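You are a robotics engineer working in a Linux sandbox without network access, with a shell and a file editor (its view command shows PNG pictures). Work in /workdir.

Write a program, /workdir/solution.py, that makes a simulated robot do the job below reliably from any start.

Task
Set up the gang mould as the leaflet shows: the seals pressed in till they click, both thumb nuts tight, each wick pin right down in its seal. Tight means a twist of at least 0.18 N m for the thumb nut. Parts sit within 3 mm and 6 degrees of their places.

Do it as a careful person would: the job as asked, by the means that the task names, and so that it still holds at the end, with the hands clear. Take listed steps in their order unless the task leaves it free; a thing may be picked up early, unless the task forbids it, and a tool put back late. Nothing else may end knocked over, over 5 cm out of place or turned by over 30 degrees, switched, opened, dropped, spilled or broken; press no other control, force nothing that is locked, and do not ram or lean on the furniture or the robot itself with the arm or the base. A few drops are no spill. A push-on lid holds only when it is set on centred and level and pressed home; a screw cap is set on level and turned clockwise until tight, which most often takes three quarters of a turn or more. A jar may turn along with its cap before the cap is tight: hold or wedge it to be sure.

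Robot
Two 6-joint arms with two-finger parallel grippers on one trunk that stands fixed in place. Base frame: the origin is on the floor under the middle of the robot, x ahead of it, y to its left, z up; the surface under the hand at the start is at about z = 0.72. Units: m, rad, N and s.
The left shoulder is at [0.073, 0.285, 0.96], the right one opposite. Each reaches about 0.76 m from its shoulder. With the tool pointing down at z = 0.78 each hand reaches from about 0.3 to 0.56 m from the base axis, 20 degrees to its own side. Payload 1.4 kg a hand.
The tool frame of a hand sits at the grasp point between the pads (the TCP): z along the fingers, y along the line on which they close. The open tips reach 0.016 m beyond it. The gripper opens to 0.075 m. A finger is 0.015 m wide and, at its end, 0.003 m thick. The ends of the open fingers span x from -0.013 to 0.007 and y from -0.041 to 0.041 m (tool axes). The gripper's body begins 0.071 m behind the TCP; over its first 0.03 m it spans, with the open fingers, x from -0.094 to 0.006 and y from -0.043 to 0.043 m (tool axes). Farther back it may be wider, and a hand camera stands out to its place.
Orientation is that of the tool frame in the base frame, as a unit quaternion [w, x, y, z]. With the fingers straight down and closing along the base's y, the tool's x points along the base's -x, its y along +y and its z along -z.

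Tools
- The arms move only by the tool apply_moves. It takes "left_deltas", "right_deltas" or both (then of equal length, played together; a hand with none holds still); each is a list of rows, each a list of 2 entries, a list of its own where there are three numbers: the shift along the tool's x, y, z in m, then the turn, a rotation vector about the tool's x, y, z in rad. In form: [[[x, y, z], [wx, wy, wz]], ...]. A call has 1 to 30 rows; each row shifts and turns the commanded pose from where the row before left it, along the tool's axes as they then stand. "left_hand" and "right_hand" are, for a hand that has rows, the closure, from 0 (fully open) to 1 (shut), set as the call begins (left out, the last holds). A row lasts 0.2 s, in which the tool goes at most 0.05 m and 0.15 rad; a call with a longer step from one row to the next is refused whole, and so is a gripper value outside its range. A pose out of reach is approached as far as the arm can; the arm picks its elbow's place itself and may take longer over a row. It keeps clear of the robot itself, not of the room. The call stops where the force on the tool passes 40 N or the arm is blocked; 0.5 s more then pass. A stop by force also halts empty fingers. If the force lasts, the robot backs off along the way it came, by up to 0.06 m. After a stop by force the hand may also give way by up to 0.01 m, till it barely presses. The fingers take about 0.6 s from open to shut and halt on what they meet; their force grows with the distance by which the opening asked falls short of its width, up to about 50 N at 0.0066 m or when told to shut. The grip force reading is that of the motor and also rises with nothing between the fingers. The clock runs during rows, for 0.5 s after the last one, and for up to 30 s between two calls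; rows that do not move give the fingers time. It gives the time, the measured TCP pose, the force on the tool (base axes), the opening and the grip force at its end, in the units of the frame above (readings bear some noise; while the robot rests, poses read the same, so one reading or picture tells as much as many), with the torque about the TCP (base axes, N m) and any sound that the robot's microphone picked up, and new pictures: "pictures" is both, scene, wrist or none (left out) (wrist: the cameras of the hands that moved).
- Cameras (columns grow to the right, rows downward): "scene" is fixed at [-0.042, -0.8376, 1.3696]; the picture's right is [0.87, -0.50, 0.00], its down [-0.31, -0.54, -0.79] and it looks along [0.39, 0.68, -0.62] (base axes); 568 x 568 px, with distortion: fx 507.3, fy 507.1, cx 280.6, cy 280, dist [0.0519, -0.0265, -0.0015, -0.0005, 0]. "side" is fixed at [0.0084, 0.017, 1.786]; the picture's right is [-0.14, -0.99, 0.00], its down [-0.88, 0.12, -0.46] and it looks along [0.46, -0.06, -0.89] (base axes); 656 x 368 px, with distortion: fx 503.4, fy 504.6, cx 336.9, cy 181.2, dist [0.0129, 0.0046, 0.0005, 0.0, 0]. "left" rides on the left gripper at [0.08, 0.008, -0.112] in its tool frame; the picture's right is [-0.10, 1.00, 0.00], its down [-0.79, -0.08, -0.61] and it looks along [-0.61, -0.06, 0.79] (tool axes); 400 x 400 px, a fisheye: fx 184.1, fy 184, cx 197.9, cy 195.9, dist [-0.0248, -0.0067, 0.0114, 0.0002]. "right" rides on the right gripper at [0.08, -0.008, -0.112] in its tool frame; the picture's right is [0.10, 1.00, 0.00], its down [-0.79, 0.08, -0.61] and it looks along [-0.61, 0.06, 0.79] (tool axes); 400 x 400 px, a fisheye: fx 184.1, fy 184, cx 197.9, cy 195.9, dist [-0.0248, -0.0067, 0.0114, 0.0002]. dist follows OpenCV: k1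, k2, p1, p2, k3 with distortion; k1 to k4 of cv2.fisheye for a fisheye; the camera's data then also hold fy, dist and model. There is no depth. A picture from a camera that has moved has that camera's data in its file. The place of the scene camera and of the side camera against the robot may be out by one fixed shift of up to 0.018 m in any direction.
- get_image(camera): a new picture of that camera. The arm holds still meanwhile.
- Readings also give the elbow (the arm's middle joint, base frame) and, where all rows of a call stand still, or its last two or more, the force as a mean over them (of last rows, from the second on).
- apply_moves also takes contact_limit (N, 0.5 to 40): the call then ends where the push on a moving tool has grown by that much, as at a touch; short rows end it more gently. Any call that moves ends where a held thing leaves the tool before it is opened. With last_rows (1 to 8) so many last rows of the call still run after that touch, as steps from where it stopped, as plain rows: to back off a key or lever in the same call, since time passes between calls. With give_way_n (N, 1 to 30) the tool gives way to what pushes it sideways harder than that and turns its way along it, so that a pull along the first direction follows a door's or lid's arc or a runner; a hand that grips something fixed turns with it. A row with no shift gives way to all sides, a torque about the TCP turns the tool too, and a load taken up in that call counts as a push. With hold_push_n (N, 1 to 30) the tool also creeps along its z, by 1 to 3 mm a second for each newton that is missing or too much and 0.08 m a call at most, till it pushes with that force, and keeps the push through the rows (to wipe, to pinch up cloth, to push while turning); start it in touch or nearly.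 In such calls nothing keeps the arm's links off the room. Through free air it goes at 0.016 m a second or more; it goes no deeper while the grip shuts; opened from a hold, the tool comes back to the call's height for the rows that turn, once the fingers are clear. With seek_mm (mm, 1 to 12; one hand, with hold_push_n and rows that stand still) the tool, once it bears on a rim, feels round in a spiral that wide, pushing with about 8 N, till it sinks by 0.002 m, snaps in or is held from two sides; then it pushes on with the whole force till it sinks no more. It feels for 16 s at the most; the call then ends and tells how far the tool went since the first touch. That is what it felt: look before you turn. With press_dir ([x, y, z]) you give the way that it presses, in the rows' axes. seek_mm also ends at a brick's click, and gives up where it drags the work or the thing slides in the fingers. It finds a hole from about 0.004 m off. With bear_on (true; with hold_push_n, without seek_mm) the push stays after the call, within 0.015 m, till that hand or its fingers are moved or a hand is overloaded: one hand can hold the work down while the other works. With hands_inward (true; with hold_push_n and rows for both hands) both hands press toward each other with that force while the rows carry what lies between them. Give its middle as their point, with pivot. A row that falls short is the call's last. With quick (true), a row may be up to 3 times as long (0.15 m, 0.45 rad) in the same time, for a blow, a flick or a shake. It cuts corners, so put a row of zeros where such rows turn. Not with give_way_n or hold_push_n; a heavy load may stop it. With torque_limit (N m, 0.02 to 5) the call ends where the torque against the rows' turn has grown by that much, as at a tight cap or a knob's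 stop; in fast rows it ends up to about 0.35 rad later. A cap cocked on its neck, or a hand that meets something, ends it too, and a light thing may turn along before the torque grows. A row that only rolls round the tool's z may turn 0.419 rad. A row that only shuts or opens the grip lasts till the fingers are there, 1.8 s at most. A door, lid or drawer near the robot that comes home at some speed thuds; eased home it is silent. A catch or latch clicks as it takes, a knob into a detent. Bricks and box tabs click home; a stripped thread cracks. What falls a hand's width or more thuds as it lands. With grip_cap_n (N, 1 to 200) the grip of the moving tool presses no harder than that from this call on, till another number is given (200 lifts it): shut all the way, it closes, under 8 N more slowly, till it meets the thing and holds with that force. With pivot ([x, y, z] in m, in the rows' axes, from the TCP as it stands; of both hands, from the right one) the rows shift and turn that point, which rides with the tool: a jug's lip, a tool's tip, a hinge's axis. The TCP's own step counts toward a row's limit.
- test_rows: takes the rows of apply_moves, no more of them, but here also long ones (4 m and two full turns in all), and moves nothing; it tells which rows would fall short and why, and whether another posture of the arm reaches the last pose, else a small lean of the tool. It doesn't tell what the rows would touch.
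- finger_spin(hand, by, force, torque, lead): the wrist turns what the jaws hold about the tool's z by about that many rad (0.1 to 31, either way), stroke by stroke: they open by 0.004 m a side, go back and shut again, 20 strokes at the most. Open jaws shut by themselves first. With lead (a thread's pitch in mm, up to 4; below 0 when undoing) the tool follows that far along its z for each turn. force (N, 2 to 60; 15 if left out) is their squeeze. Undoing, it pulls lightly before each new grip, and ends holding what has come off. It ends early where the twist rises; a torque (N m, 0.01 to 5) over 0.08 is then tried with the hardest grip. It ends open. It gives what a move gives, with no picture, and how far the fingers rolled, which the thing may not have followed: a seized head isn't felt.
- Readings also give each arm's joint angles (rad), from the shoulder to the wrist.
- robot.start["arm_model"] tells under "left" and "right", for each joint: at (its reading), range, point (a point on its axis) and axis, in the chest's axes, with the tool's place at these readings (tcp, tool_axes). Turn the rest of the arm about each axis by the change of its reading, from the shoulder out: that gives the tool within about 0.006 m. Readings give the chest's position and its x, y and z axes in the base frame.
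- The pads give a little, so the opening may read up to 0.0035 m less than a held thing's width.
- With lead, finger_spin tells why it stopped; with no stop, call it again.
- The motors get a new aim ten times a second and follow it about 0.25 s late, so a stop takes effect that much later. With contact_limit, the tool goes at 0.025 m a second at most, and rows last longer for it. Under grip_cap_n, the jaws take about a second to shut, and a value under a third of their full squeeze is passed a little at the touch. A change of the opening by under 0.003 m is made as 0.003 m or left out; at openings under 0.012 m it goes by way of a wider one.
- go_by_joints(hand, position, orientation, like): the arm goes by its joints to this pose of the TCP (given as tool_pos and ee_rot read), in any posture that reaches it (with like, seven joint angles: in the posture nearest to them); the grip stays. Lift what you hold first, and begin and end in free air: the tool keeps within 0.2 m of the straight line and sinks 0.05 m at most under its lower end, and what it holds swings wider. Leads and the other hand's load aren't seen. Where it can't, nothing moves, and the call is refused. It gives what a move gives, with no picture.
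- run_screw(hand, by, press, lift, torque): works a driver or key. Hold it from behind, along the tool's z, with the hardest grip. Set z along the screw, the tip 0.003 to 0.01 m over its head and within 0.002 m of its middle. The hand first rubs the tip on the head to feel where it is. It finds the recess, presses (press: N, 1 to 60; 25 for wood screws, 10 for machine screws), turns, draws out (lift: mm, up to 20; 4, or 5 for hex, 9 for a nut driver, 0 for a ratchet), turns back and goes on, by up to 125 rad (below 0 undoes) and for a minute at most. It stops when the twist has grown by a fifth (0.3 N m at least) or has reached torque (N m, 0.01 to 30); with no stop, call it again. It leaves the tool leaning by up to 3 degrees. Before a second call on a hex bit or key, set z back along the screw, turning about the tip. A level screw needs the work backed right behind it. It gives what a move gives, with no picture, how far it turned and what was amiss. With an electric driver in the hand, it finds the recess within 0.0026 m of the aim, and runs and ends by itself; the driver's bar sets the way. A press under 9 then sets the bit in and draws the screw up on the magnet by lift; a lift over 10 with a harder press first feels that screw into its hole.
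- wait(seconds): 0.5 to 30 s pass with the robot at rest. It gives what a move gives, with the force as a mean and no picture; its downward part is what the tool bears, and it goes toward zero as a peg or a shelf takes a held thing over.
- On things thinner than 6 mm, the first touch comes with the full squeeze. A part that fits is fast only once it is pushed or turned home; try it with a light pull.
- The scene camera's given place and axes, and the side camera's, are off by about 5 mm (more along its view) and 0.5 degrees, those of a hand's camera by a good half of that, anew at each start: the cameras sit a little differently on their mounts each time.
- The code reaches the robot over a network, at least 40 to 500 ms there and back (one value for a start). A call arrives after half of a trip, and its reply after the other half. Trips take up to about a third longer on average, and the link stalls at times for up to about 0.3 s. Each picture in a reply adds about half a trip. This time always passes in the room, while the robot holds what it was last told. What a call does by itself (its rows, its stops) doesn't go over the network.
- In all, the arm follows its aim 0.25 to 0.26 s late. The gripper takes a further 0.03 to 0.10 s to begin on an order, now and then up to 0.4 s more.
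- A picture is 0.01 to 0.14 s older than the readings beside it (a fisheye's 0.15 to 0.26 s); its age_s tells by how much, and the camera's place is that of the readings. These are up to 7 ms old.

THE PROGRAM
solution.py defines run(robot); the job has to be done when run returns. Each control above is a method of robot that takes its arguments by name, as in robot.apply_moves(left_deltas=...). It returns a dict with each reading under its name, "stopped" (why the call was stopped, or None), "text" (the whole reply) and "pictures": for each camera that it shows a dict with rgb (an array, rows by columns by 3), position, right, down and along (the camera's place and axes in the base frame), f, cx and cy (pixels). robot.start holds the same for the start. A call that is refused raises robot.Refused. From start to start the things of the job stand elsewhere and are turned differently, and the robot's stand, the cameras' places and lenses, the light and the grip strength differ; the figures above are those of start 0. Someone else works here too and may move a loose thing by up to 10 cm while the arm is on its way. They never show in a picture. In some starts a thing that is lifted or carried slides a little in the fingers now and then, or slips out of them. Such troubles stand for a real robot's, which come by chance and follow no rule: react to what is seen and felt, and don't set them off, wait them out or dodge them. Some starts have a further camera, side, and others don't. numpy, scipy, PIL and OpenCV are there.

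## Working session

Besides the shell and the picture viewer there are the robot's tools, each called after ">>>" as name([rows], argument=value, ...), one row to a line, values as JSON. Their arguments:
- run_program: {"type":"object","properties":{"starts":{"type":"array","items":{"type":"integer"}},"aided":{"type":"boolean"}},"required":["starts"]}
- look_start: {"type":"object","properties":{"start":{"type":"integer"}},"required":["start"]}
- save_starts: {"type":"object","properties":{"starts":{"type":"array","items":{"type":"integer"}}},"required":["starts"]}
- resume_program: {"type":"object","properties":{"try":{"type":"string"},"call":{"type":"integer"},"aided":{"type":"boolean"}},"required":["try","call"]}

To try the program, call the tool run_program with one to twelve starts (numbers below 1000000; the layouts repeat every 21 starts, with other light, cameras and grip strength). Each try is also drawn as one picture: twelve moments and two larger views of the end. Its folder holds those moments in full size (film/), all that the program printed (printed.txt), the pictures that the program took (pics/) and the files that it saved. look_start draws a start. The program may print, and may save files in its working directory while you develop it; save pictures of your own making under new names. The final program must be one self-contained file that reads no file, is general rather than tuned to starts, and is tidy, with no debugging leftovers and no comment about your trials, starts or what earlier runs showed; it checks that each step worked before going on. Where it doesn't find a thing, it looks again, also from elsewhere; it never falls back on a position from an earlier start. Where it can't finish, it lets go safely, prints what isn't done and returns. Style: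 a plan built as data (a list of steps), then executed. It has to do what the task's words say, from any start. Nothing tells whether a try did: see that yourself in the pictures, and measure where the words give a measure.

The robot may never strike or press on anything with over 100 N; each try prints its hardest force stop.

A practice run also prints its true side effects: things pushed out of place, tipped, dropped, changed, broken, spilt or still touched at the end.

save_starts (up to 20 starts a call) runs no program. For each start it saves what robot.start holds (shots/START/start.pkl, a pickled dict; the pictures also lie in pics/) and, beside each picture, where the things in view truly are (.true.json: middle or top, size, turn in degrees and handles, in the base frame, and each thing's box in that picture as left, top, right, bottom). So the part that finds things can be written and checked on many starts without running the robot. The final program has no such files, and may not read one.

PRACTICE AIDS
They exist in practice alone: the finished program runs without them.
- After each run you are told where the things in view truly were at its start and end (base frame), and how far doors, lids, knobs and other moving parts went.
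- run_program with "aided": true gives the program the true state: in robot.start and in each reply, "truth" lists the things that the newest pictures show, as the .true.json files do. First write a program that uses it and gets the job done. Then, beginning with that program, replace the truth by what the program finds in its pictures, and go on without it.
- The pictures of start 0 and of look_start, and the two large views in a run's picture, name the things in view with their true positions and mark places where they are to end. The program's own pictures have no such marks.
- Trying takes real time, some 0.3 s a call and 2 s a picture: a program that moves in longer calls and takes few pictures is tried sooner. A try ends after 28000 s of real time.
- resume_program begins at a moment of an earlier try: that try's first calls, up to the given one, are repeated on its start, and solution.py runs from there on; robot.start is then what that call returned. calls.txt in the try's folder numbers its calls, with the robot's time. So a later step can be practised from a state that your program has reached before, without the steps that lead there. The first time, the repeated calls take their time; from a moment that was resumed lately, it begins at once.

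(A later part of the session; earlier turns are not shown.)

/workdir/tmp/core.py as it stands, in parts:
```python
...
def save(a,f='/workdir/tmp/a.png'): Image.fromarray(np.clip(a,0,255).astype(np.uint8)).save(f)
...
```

View /workdir/tmp/ends2_047.png

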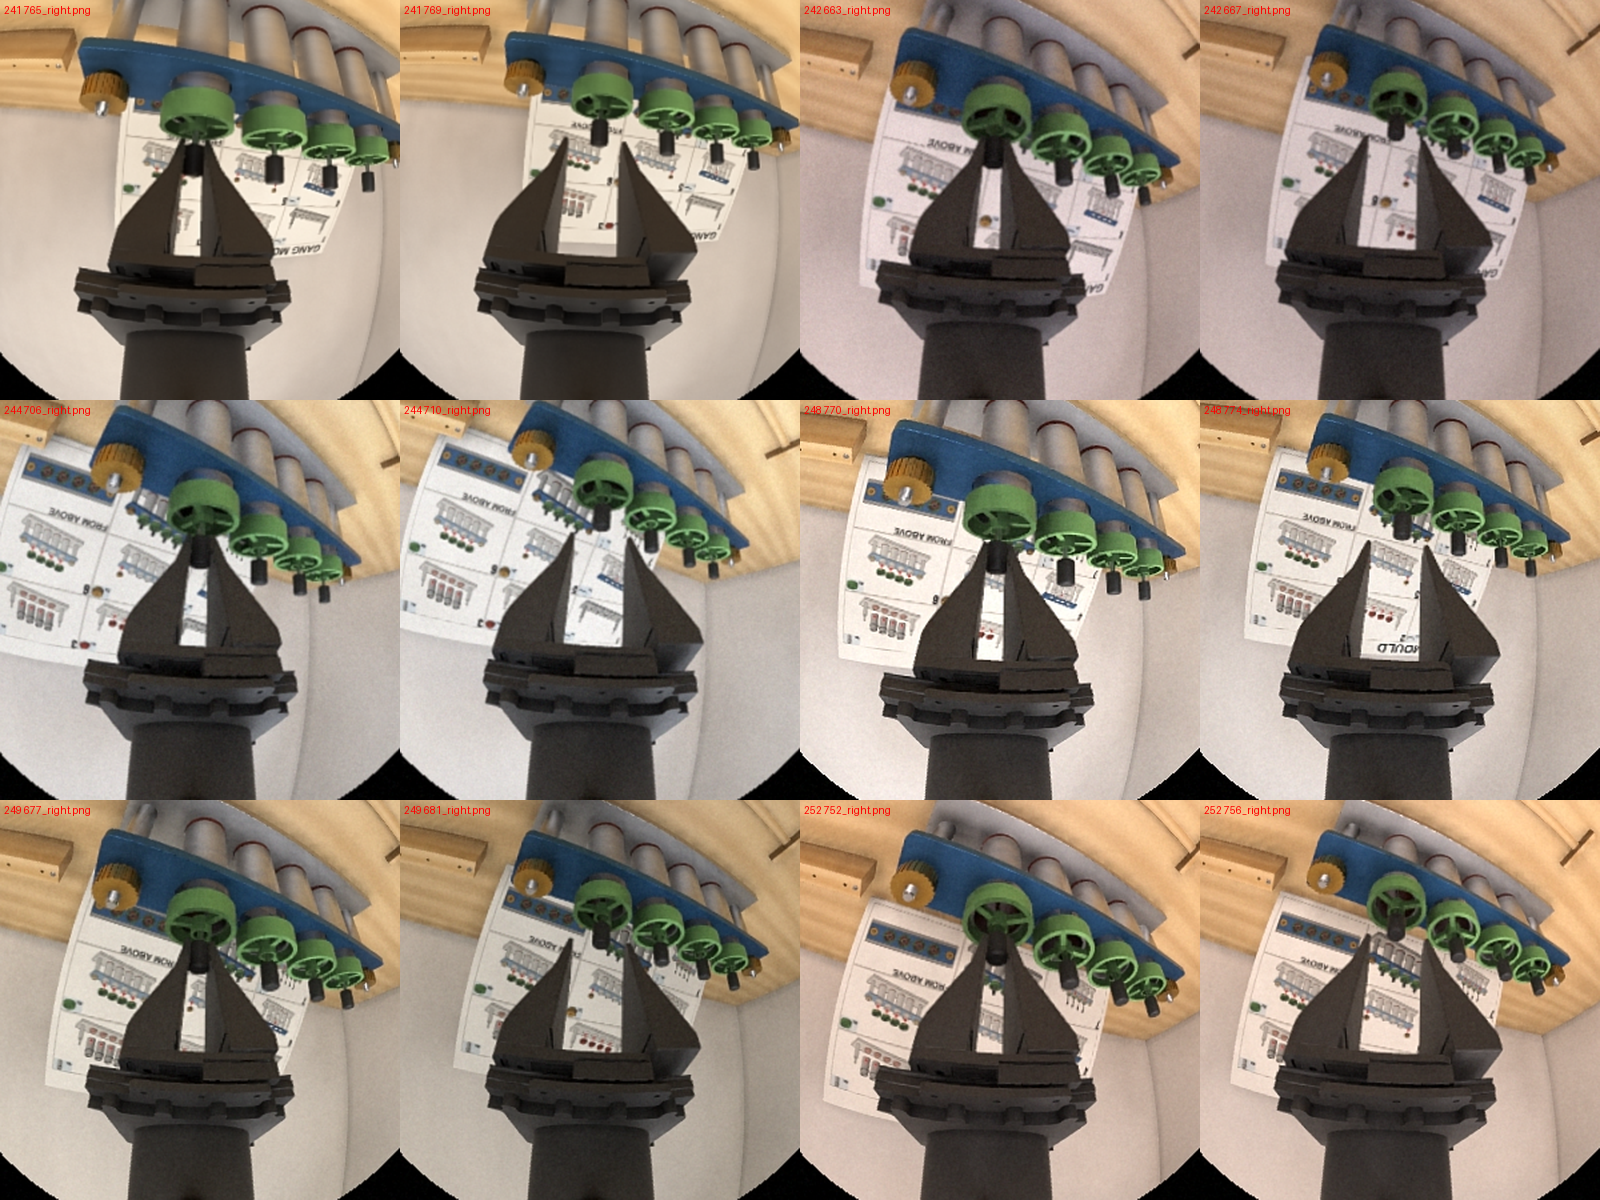

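```bash
cd /workdir && cat > tmp/strip.py <<'E'
import sys,glob
from PIL import Image, ImageDraw
d=sys.argv[1]; lo=int(sys.argv[2]); hi=int(sys.argv[3]); out=sys.argv[4]
fs=sorted(glob.glob(d+'/pics/*.png'),key=lambda f:int(f.split('/')[-1].split('_')[0]))
fs=[f for f in fs if lo<=int(f.split('/')[-1].split('_')[0])<=hi]
S=300
W=Image.new('RGB',(S*5,S*((len(fs)+4)//5)))
for i,f in enumerate(fs):
    im=Image.open(f).convert('RGB')
    if im.size==(400,400): im=im.crop((50,40,350,340))
    t=im.resize((S,S)); ImageDraw.Draw(t).text((4,4),f.split('/')[-1],fill=(255,0,0))
    W.paste(t,(S*(i%5),S*(i//5)))
W.save(out); print(len(fs))
E
awk '$2>930 && $2<1140' runs/047_start250/calls.txt | awk '{printf "%s:%s:%s  ", $1,$2,$4} END{print ""}'; ls runs/047_start250/pics/*.png | xargs -n1 basename | tr '\n' ' '
```

```text
446:932.0:apply_moves  447:933.8:apply_moves  448:934.6:apply_moves  449:936.7:apply_moves  450:938.5:apply_moves  451:940.3:apply_moves  452:942.1:apply_moves  453:943.9:apply_moves  454:947.4:apply_moves  455:948.5:apply_moves  456:951.9:apply_moves  457:952.7:apply_moves  458:953.9:apply_moves  459:955.5:apply_moves  460:956.3:apply_moves  461:962.8:apply_moves  462:963.6:apply_moves  463:965.6:apply_moves  464:966.4:apply_moves  465:967.5:apply_moves  466:969.5:apply_moves  467:971.5:apply_moves  468:973.5:apply_moves  469:975.5:apply_moves  470:978.3:apply_moves  471:979.1:apply_moves  472:979.9:apply_moves  473:987.6:apply_moves  474:989.4:apply_moves  475:990.2:apply_moves  476:992.3:apply_moves  477:994.1:apply_moves  478:996.0:apply_moves  479:999.4:apply_moves  480:1000.2:apply_moves  481:1003.6:apply_moves  482:1004.4:apply_moves  483:1005.6:apply_moves  484:1007.2:apply_moves  485:1008.0:apply_moves  486:1012.2:apply_moves  487:1013.0:apply_moves  488:1014.8:apply_moves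  489:1015.6:apply_moves  490:1016.9:apply_moves  491:1018.9:apply_moves  492:1020.9:apply_moves  493:1022.9:apply_moves  494:1024.9:apply_moves  495:1027.7:apply_moves  496:1028.5:apply_moves  497:1029.3:apply_moves  498:1034.3:apply_moves  499:1036.1:apply_moves  500:1036.9:apply_moves  501:1039.1:apply_moves  502:1040.9:apply_moves  503:1044.3:apply_moves  504:1045.1:apply_moves  505:1048.5:apply_moves  506:1049.3:apply_moves  507:1051.3:apply_moves  508:1053.0:apply_moves  509:1053.8:apply_moves  510:1060.9:apply_moves  511:1061.7:apply_moves  512:1063.6:apply_moves  513:1064.4:apply_moves  514:1065.5:apply_moves  515:1066.5:apply_moves  516:1067.3:apply_moves  517:1068.2:apply_moves  518:1069.3:apply_moves  519:1071.3:apply_moves  520:1075.3:apply_moves  521:1076.9:apply_moves  522:1077.9:apply_moves  523:1080.0:apply_moves  524:1080.8:apply_moves  525:1083.8:apply_moves  526:1084.6:apply_moves  527:1087.0:apply_moves  528:1087.8:apply_moves  529:1090.3:apply_moves  530:1091.2:apply_moves  531:1093.6:apply_moves  532:1094.4:apply_moves  533:1096.9:apply_moves  534:1097.7:apply_moves  535:1100.1:apply_moves  536:1100.9:apply_moves  537:1103.4:apply_moves  538:1105.0:apply_moves  539:1105.8:apply_moves  540:1108.0:apply_moves  541:1108.8:apply_moves  542:1111.9:apply_moves  543:1112.7:apply_moves  544:1115.2:apply_moves  545:1116.0:apply_moves  546:1118.5:apply_moves  547:1119.3:apply_moves  548:1121.7:apply_moves  549:1122.5:apply_moves  550:1124.9:apply_moves  551:1125.7:apply_moves  552:1128.2:apply_moves  553:1129.0:apply_moves  554:1138.5:apply_moves  555:1139.3:apply_moves  
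000_left.png 000_right.png 000_scene.png 000_side.png 004_left.png 007_left.png 009_left.png 012_left.png 014_left.png 017_left.png 019_left.png 022_left.png 026_right.png 028_right.png 031_right.png 033_right.png 036_right.png 038_right.png 041_right.png 043_right.png 048_left.png 050_left.png 054_left.png 058_right.png 061_right.png 075_right.png 079_right.png 091_right.png 094_right.png 096_right.png 107_right.png 111_right.png 122_right.png 126_left.png 128_left.png 137_left.png 140_left.png 152_left.png 156_right.png 158_right.png 170_right.png 173_right.png 184_right.png 187_right.png 189_right.png 198_right.png 201_right.png 211_right.png 213_right.png 215_right.png 223_right.png 226_right.png 236_right.png 240_left.png 242_left.png 247_left.png 250_left.png 263_left.png 266_left.png 268_left.png 276_left.png 279_left.png 289_left.png 293_right.png 295_right.png 301_right.png 303_right.png 306_right.png 320_right.png 322_right.png 325_right.png 333_right.png 336_right.png 348_right.png 350_right.png 352_right.png 403_right.png 405_right.png 407_right.png 414_right.png 417_right.png 429_right.png 433_left.png 435_left.png 487_left.png 490_right.png 492_right.png 498_right.png 502_right.png 514_right.png 516_right.png 518_right.png 527_right.png 530_right.png 540_right.png 542_right.png 544_right.png 553_right.png 556_right.png 565_right.png 567_right.png 569_right.png 578_left.png 580_left.png 583_left.png 585_left.png 587_left.png 589_left.png 591_left.png 593_left.png 596_right.png 598_right.png 600_right.png 602_right.png 604_right.png 606_right.png 608_right.png 610_right.png 612_right.png 615_right.png 623_right.png 626_right.png 635_right.png 637_right.png 639_right.png 648_right.png 650_right.png 653_right.png 660_right.png 664_right.png 666_right.png 668_right.png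 676_right.png 678_right.png 681_right.png 689_right.png 692_right.png 701_right.png 705_right.png 707_right.png 709_right.png 717_right.png 720_right.png 723_right.png 729_right.png 732_right.png 740_right.png 743_right.png 754_right.png 758_right.png 760_right.png 762_right.png 770_right.png 772_right.png 775_right.png 784_right.png 788_right.png 
```

```bash
cd /workdir && ls s && wc -l s/* && grep -n "is not where it was" -B40 -A45 solution.py | sed -n 1,170p
```

```text
a_geometry.py
b_shapes.py
c_vision.py
d_arm.py
e_finding.py
f_paths.py
g_bench.py
h_handling.py
i_steps.py
j_plan.py
y_dev.py
   161 s/a_geometry.py
   211 s/b_shapes.py
   214 s/c_vision.py
   234 s/d_arm.py
   212 s/e_finding.py
    95 s/f_paths.py
   328 s/g_bench.py
   407 s/h_handling.py
   371 s/i_steps.py
    59 s/j_plan.py
    55 s/y_dev.py
  2347 total
1569-    def bring_out(self):
1570-        """Moves the parts that the growing mould would hide from the hands to free places."""
1571-        def cost(part, things):
1572-            return min(self.taking(arm, part.kind, part.pose, things).min() for arm in self.arms)
1573-
1574-        lasting = self.fixtures() + [pin.body for pin in self.loose(PINS)]
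1575-        for part in self.loose(TUBES) + self.loose(NUTS) + self.loose(CAPS):
1576-            later = cost(part, lasting + [(MOULD, self.base)])
1577-            if later > 1.2 and later > cost(part, lasting) + 0.4:
1578-                seating = self.seating(part.kind, self.seat(part.kind, 0))
1579-                move = self.best_move([part], self.stopovers(part.kind, seating))
1580-                if move.cost < np.inf:
1581-                    self.pick(move.arm, part, move.hold, move.yaw)
1582-                    self.set_down(move.arm, move.goal)
1583-
1584-    def free_spots(self, but=None):
1585-        """A few places on the table, within both hands' reach, with nothing near them."""
1586-        cells = np.array(list(product(np.arange(0.28, 0.47, 0.015), np.arange(-0.3, 0.3, 0.015), [TABLE])))
1587-        gaps = np.min([shape.distance(carry(inv(pose), cells + 0.01 * Z)) for shape, pose in self.obstacles(but)], 0)
1588-        scores = np.minimum(gaps, 0.07) - 0.1 * abs(cells[:, 1]) - 0.1 * abs(cells[:, 0] - 0.36)
1589-        scores[(gaps < 0.04) | (cells[:, 0] < self.edge + 0.035)] = -1
1590-        spots = []
1591-        while len(spots) < 5 and scores.max() > -1:
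1592-            spots.append(cells[scores.argmax()])
1593-            scores[norm(cells - spots[-1]) < 0.06] = -1
1594-        return [shift(spot) for spot in spots]
1595-
1596-    def others(self, part):
1597-        return [(RACK, self.rack)] * (part.kind is not PINS) + [other.body for other in self.parts if other is not part]
1598-
1599-    def locate(self, part, view, least=0.42):
1600-        """Measures a part in a close view, in which at least that share of its edges has to show."""
1601-        lying = part.kind in UPRIGHT
1602-        if lying:
1603-            match = fit_tumbled([view.keyed(part.kind.key)], *part.body, self.others(part))
1604-        else:
1605-            rise = 0.0012 if part.kind is PINS or part.seated else 0.003
1606-            match = self.match([view], part.kind, part.pose, rise, (6, 4, 3, 2, 1.5, 1), self.others(part))
1607-        if match.support < least * (0.6 if lying else 1):
1608-            self.lose(part)
1609:            raise Trouble(f"the {part.kind.name} is not where it was")
1610-        part.pose = match.pose
1611-
1612-    def close_views(self, part, count):
1613-        """Slanting views of a part from close by and from different sides; none if no hand gets near it."""
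1614-        holds = shift(0.035 * Z) @ grips(0.01, pitches=np.arange(0, 51, 10) * DEG)
1615-        poses = standing(*part.middle, YAWS)
1616-        costs = {arm: self.rate(arm, holds, poses, 0.02, FULL_OPENING, self.obstacles()) for arm in self.arms}
1617-        arm = min(self.arms, key=lambda arm: costs[arm].min())
1618-        for _ in range(count if costs[arm].min() < np.inf else 0):
1619-            self.park(self.other(arm))
1620-            k, j = np.unravel_index(costs[arm].argmin(), costs[arm].shape)
1621-            costs[arm] += 3 * np.exp(-((YAWS - YAWS[j]) / 0.7) ** 2)
1622-            arm.open_to(FULL_OPENING)
1623-            self.travel(arm, poses[j] @ inv(holds[k]))
1624-            yield self.look(arm)
1625-
1626-    def inspect(self, part):
1627-        """Finds out which way up a part lies. Of two ways that look alike, that nearer to the expected one counts."""
1628-        lying = FALLEN.get(part.kind, part.kind)
1629-        expected, views = part.middle[:2], list(self.close_views(part, 3))
1630-        part.doubtful = False
1631-        if not views:
1632-            part.kind, part.pose = UPRIGHT[lying], standing(*expected, self.floor(expected))
1633-            return
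1634-        scores = self.lying_spots(views, lying) * np.exp(-(norm(GRID - expected) / 0.07) ** 2)
1635-        for other in self.parts:
1636-            scores[norm(GRID - other.middle[:2]) < 0.022 * (other is not part and other.kind.name == lying.name)] = 0
1637-        xy = (best_spots(scores, 1, 0.15) + [expected])[0]
1638-        ways = ways_of_lying(views, lying, np.r_[xy, self.floor(xy)], self.others(part))
1639-        likely = 0.04 * part.pose[:3, 2] + 0.1 * Z * (lying.name not in self.dropped)
1640-        agreement, pose = max(ways, key=lambda way: way[0] + way[1][:3, 2] @ likely)
1641-        part.kind, part.pose = lying, pose
1642-        if agreement < 0.5:
1643-            self.mirages.append(expected)
1644-            self.lose(part)
1645-            raise Trouble(f"the {lying.name} is not where it seemed to be")
1646-        if tilt_of(pose) < 0.3:
1647-            part.kind, part.pose = UPRIGHT[lying], standing(*place_of(pose))
1648-
1649-    def lose(self, part):
1650-        """Forgets where a part is. One that was lost at its seat will be looked for there first."""
1651-        if part.seat is None or norm(place_of(part.pose - part.seat)[:2]) > 0.04:
1652-            self.parts.remove(part)
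1653-        else:
1654-            part.pose, part.seated = part.seat, False
```

```bash
cd /workdir && python tmp/strip.py runs/047_start250 565 660 tmp/s250.png && awk '$1>=555 && $1<=615' runs/047_start250/calls.txt | awk '{printf "%s:%s  ", $1,$2} END{print ""}'; cat runs/047_start250/pics/615_right.json; echo; cat runs/047_start250/pics/623_right.json
```

```text
30
555:1139.3  556:1141.5  557:1142.3  558:1143.4  559:1145.4  560:1147.6  561:1149.6  562:1151.6  563:1154.2  564:1155.8  565:1156.6  566:1166.6  567:1168.4  568:1169.2  569:1171.4  570:1173.2  571:1176.6  572:1177.6  573:1181.0  574:1181.9  575:1183.2  576:1184.8  577:1185.6  578:1189.5  579:1190.3  580:1192.2  581:1193.0  582:1194.1  583:1196.1  584:1198.1  585:1200.1  586:1202.1  587:1203.5  588:1205.3  589:1206.1  590:1208.8  591:1209.6  592:1214.1  593:1215.9  594:1216.7  595:1218.8  596:1221.2  597:1224.4  598:1226.0  599:1227.0  600:1228.0  601:1228.8  602:1230.0  603:1231.2  604:1232.9  605:1233.7  606:1238.6  607:1239.4  608:1241.3  609:1242.1  610:1243.3  611:1245.3  612:1247.3  613:1249.3  614:1251.3  615:1252.7  
{"position": [0.5506, -0.3366, 0.8168], "right": [0.5426, 0.84, 0.0017], "down": [0.3279, -0.2137, 0.9202], "along": [0.7734, -0.4987, -0.3914], "f": 184.1, "cx": 197.9, "cy": 195.9, "fy": 184.0, "dist": [-0.0248, -0.0067, 0.0114, 0.0002], "model": "fisheye", "age_s": 0.226}
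{"position": [0.5516, -0.3385, 0.8306], "right": [0.5397, 0.8418, 0.0027], "down": [0.3292, -0.2141, 0.9196], "along": [0.7748, -0.4955, -0.3926], "f": 184.1, "cx": 197.9, "cy": 195.9, "fy": 184.0, "dist": [-0.0248, -0.0067, 0.0114, 0.0002], "model": "fisheye", "age_s": 0.211}
```

View /workdir/tmp/s250.png

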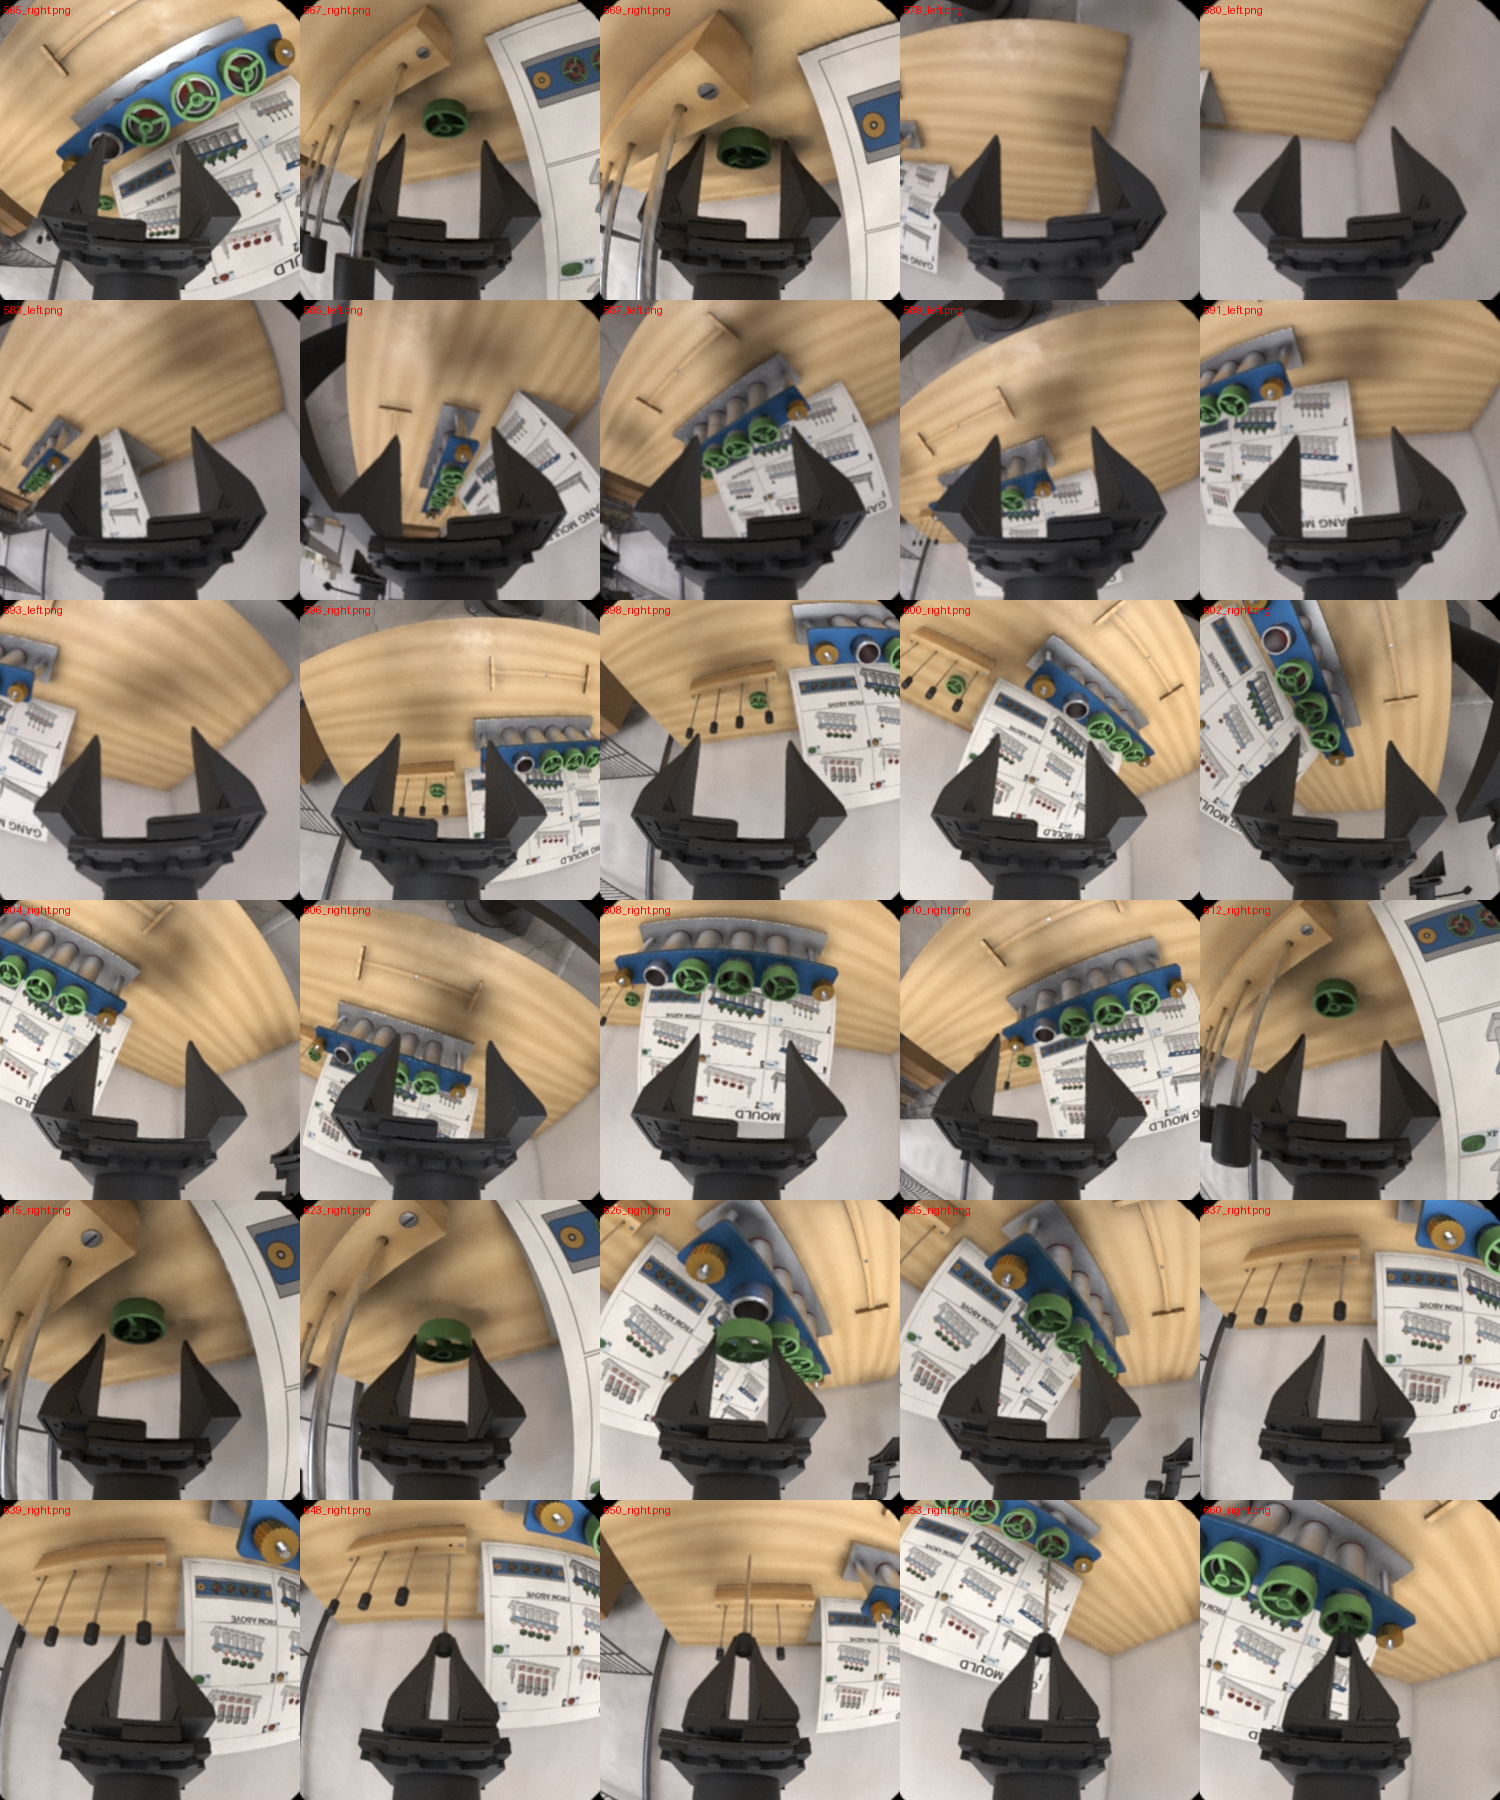

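```bash
cd /workdir && ls runs/047_start241/pics/*.png | xargs -n1 basename | tr '\n' ' ' | cut -c1-1300; echo; python tmp/strip.py runs/047_start241 100 215 tmp/s241.png; ls runs/047_start252/pics/*.png | xargs -n1 basename | tr '\n' ' '; sed -n '/^def run/,$p' solution.py | head -60; cat s/j_plan.py
```

```text
000_left.png 000_right.png 000_scene.png 000_side.png 004_left.png 007_left.png 010_left.png 012_left.png 015_left.png 018_left.png 020_left.png 023_left.png 027_right.png 029_right.png 032_right.png 034_right.png 037_right.png 040_right.png 042_right.png 045_right.png 049_right.png 051_right.png 062_right.png 066_right.png 077_right.png 080_right.png 082_right.png 092_right.png 096_right.png 107_right.png 111_left.png 114_left.png 123_left.png 127_left.png 144_left.png 158_left.png 161_left.png 163_left.png 182_left.png 186_left.png 199_left.png 203_right.png 205_right.png 209_right.png 213_right.png 225_right.png 228_left.png 230_left.png 239_left.png 241_left.png 250_right.png 252_right.png 259_right.png 262_right.png 272_right.png 275_left.png 277_left.png 286_left.png 289_left.png 299_left.png 301_left.png 303_left.png 311_left.png 315_left.png 325_left.png 329_right.png 331_right.png 335_right.png 337_right.png 340_right.png 354_right.png 356_right.png 359_right.png 367_right.png 370_right.png 382_right.png 384_right.png 386_right.png 447_right.png 449_right.png 451_right.png 460_right.png 463_right.png 476_right.png 480_left.png 482_left.png 556_left.png 560_right.png 562_right.png 568_right.png 571_right.png 580_right.png 582_right.png 584_right.png 592_right.png 595_righ

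16
000_left.png 000_right.png 000_scene.png 000_side.png 004_left.png 007_left.png 009_left.png 012_left.png 014_left.png 017_left.png 019_left.png 022_left.png 026_right.png 028_right.png 031_right.png 033_right.png 036_right.png 038_right.png 041_right.png 043_right.png 048_right.png 050_right.png 058_right.png 061_right.png 069_right.png 072_right.png 086_right.png 090_right.png 106_right.png 109_right.png 111_right.png 121_right.png 125_right.png 136_right.png 140_left.png 142_left.png 150_left.png 153_left.png 164_left.png 166_left.png 168_left.png 177_left.png 181_left.png 194_left.png 198_right.png 200_right.png 205_right.png 209_right.png 219_right.png 222_left.png 224_left.png 229_left.png 233_left.png 246_left.png 248_left.png 250_left.png 257_left.png 260_left.png 270_left.png 272_left.png 274_left.png 281_left.png 285_left.png 294_left.png 298_right.png 300_right.png 304_right.png 306_right.png 309_right.png 324_right.png 326_right.png 329_right.png 337_right.png 340_right.png 352_right.png 354_right.png 356_right.png 414_right.png 416_right.png 418_right.png 426_right.png 435_left.png 437_left.png 439_left.png 441_left.png 443_left.png 445_left.png 447_left.png 449_left.png 452_right.png 454_right.png 456_right.png 459_right.png 461_right.png 463_right.png 465_right.png 467_right.png 469_right.png 471_right.png 473_right.png 476_right.png 478_right.png 482_right.png 485_right.png 496_right.png 500_left.png 502_left.png 551_left.png 554_right.png 556_right.png 564_right.png 567_right.png 579_right.png 581_right.png 583_right.png 589_right.png 592_right.png 601_right.png 603_right.png 605_right.png 610_right.png 613_right.png 623_right.png 625_right.png 627_right.png 631_right.png 634_right.png 643_right.png 645_right.png 647_right.png 654_right.png 656_right.png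 659_right.png 669_right.png 673_right.png 675_right.png 677_right.png 685_right.png 687_right.png 691_right.png 698_right.png 702_right.png 704_right.png 706_right.png 712_right.png 714_right.png 717_right.png 725_right.png 729_right.png 731_right.png 734_right.png 740_right.png 742_right.png 745_right.png 752_right.png 756_right.png def run(robot):
    job, todo = Job(robot), list(PLAN)
    try:
        while todo:
            perform(job, todo[0])
            todo.pop(0)
        print("The mould is set up.")
    except Trouble as trouble:
        print(f"Stopping: {trouble}. Not done: {'; '.join(step.text for step in todo)}.")
        with suppress(*FAULTS):
            job.recover(afresh=True)
    for arm in job.arms:
        with suppress(*FAULTS):
            job.park(arm)
# ---------------------------------------------------------------- the plan


@dataclass
class Step:
    text: str
    action: callable
    arguments: tuple = ()


def for_each(text, action, places):
    return [Step(text.format(number), action, (y,)) for number, y in enumerate(places, 1)]


PLAN = [
    Step("find the mould and its parts", Job.survey),
    Step("bring out the parts that stand behind the mould", Job.bring_out),
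    *for_each("press seal {} in till it clicks", Job.press_seal, POCKETS),
    *for_each("stand tube {} on its seal", Job.stand_tube, POCKETS),
    Step("lay the clamp plate over the tubes", Job.lay_plate),
    *for_each("screw thumb nut {} tight", Job.fasten_nut, POSTS),
    *for_each("set cap {} on its tube", Job.set_cap, POCKETS[::-1]),
    *for_each("push wick pin {} down into its seal", Job.push_pin, POCKETS[::-1]),
]
ATTEMPTS = 10
FAULTS = (Trouble, ValueError)  # the second comes of a measurement that makes no sense


def perform(job, step):
    """Does a step; after a trouble it recovers and tries again."""
    for attempt in range(ATTEMPTS):
        try:
            if attempt:
                job.recover(afresh=attempt % 2 == 0)
            return step.action(job, *step.arguments)
        except FAULTS as trouble:
            note(traceback.format_exc()) if not isinstance(trouble, Trouble) else None  #D
            print(f"Could not yet {step.text}: {trouble}.")
            note('TROUBLE', job.robot.n, step.text, trouble)  #D
    raise Trouble(f"could not {step.text}")


def run(robot):
    job, todo = Job(robot), list(PLAN)
    old = resumed(robot)  #D
    if old: job, todo = old, PLAN[old.__dict__.get('done', 2 + sum(p.seated for p in old.parts)):]; job.__class__ = Job  #D
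    try:
        while todo:
            perform(job, todo[0])
            todo.pop(0)
            job.done = len(PLAN) - len(todo); checkpoint(job, PLAN[job.done - 1].action.__name__)  #D
        print("The mould is set up.")
    except Trouble as trouble:
        print(f"Stopping: {trouble}. Not done: {'; '.join(step.text for step in todo)}.")
        with suppress(*FAULTS):
            job.recover(afresh=True)
    for arm in job.arms:
        with suppress(*FAULTS):
            job.park(arm)
```

View /workdir/tmp/s241.png

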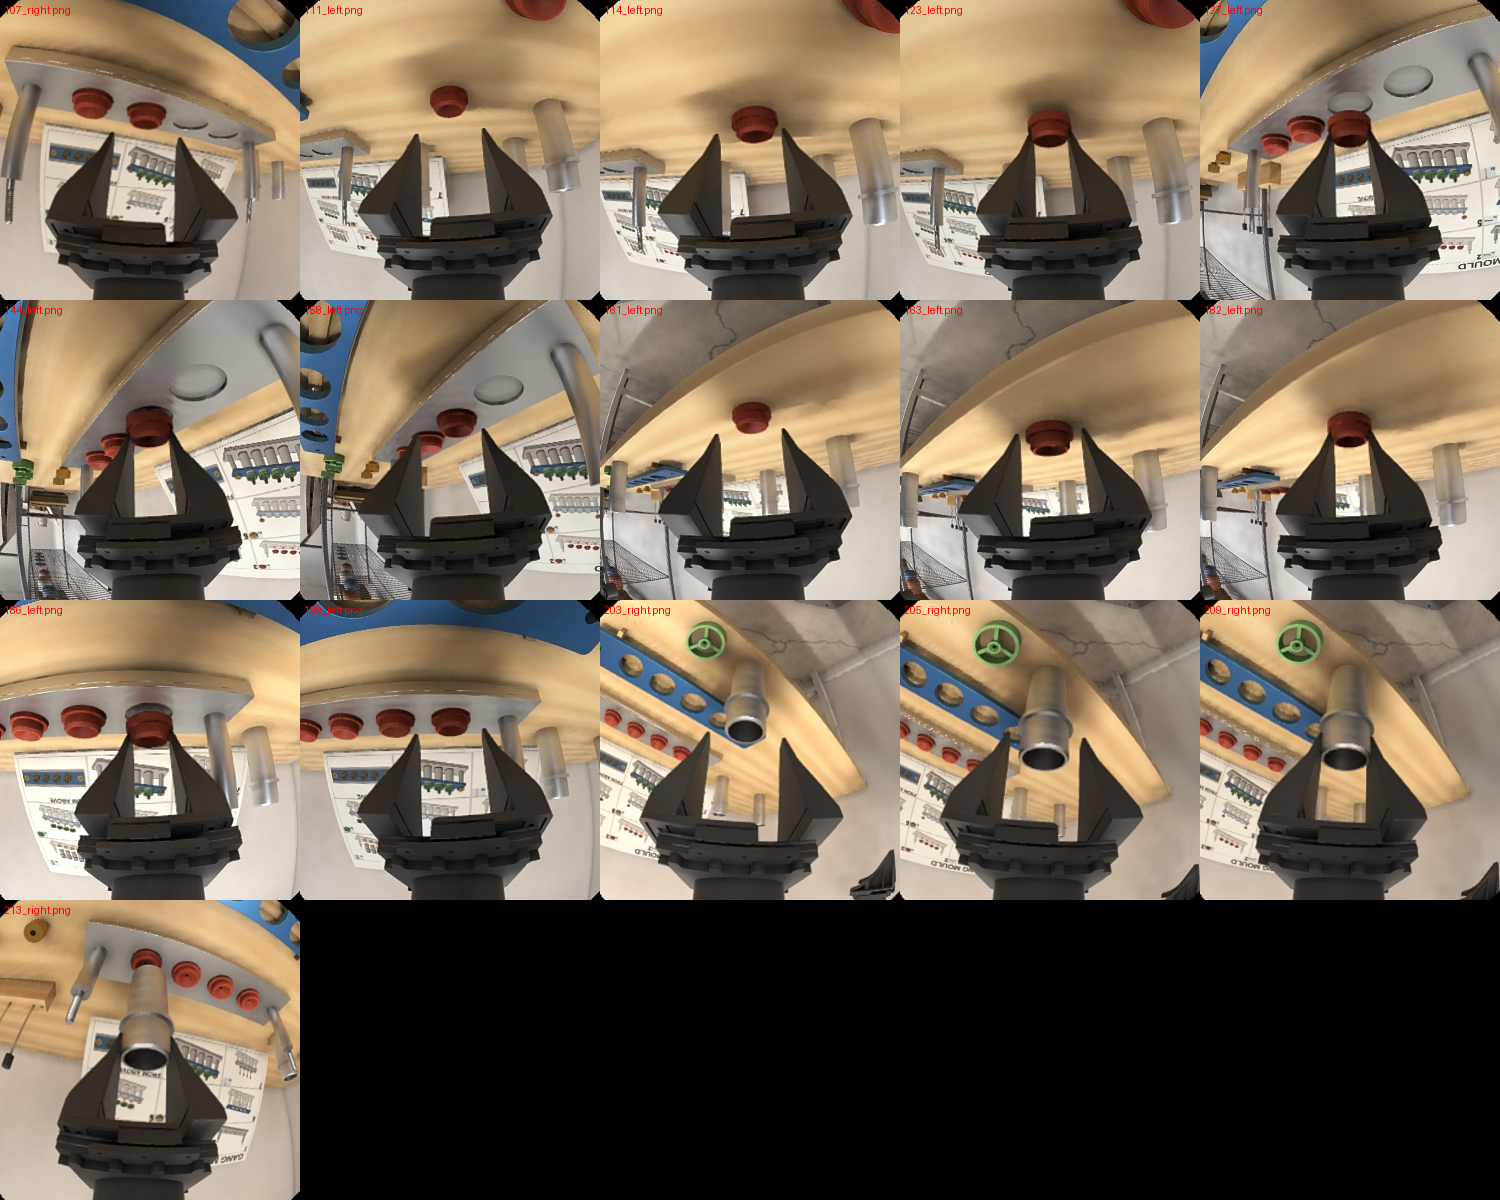

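```bash
cd /workdir && python tmp/strip.py runs/047_start252 414 560 tmp/s252.png
```

```text
33
```

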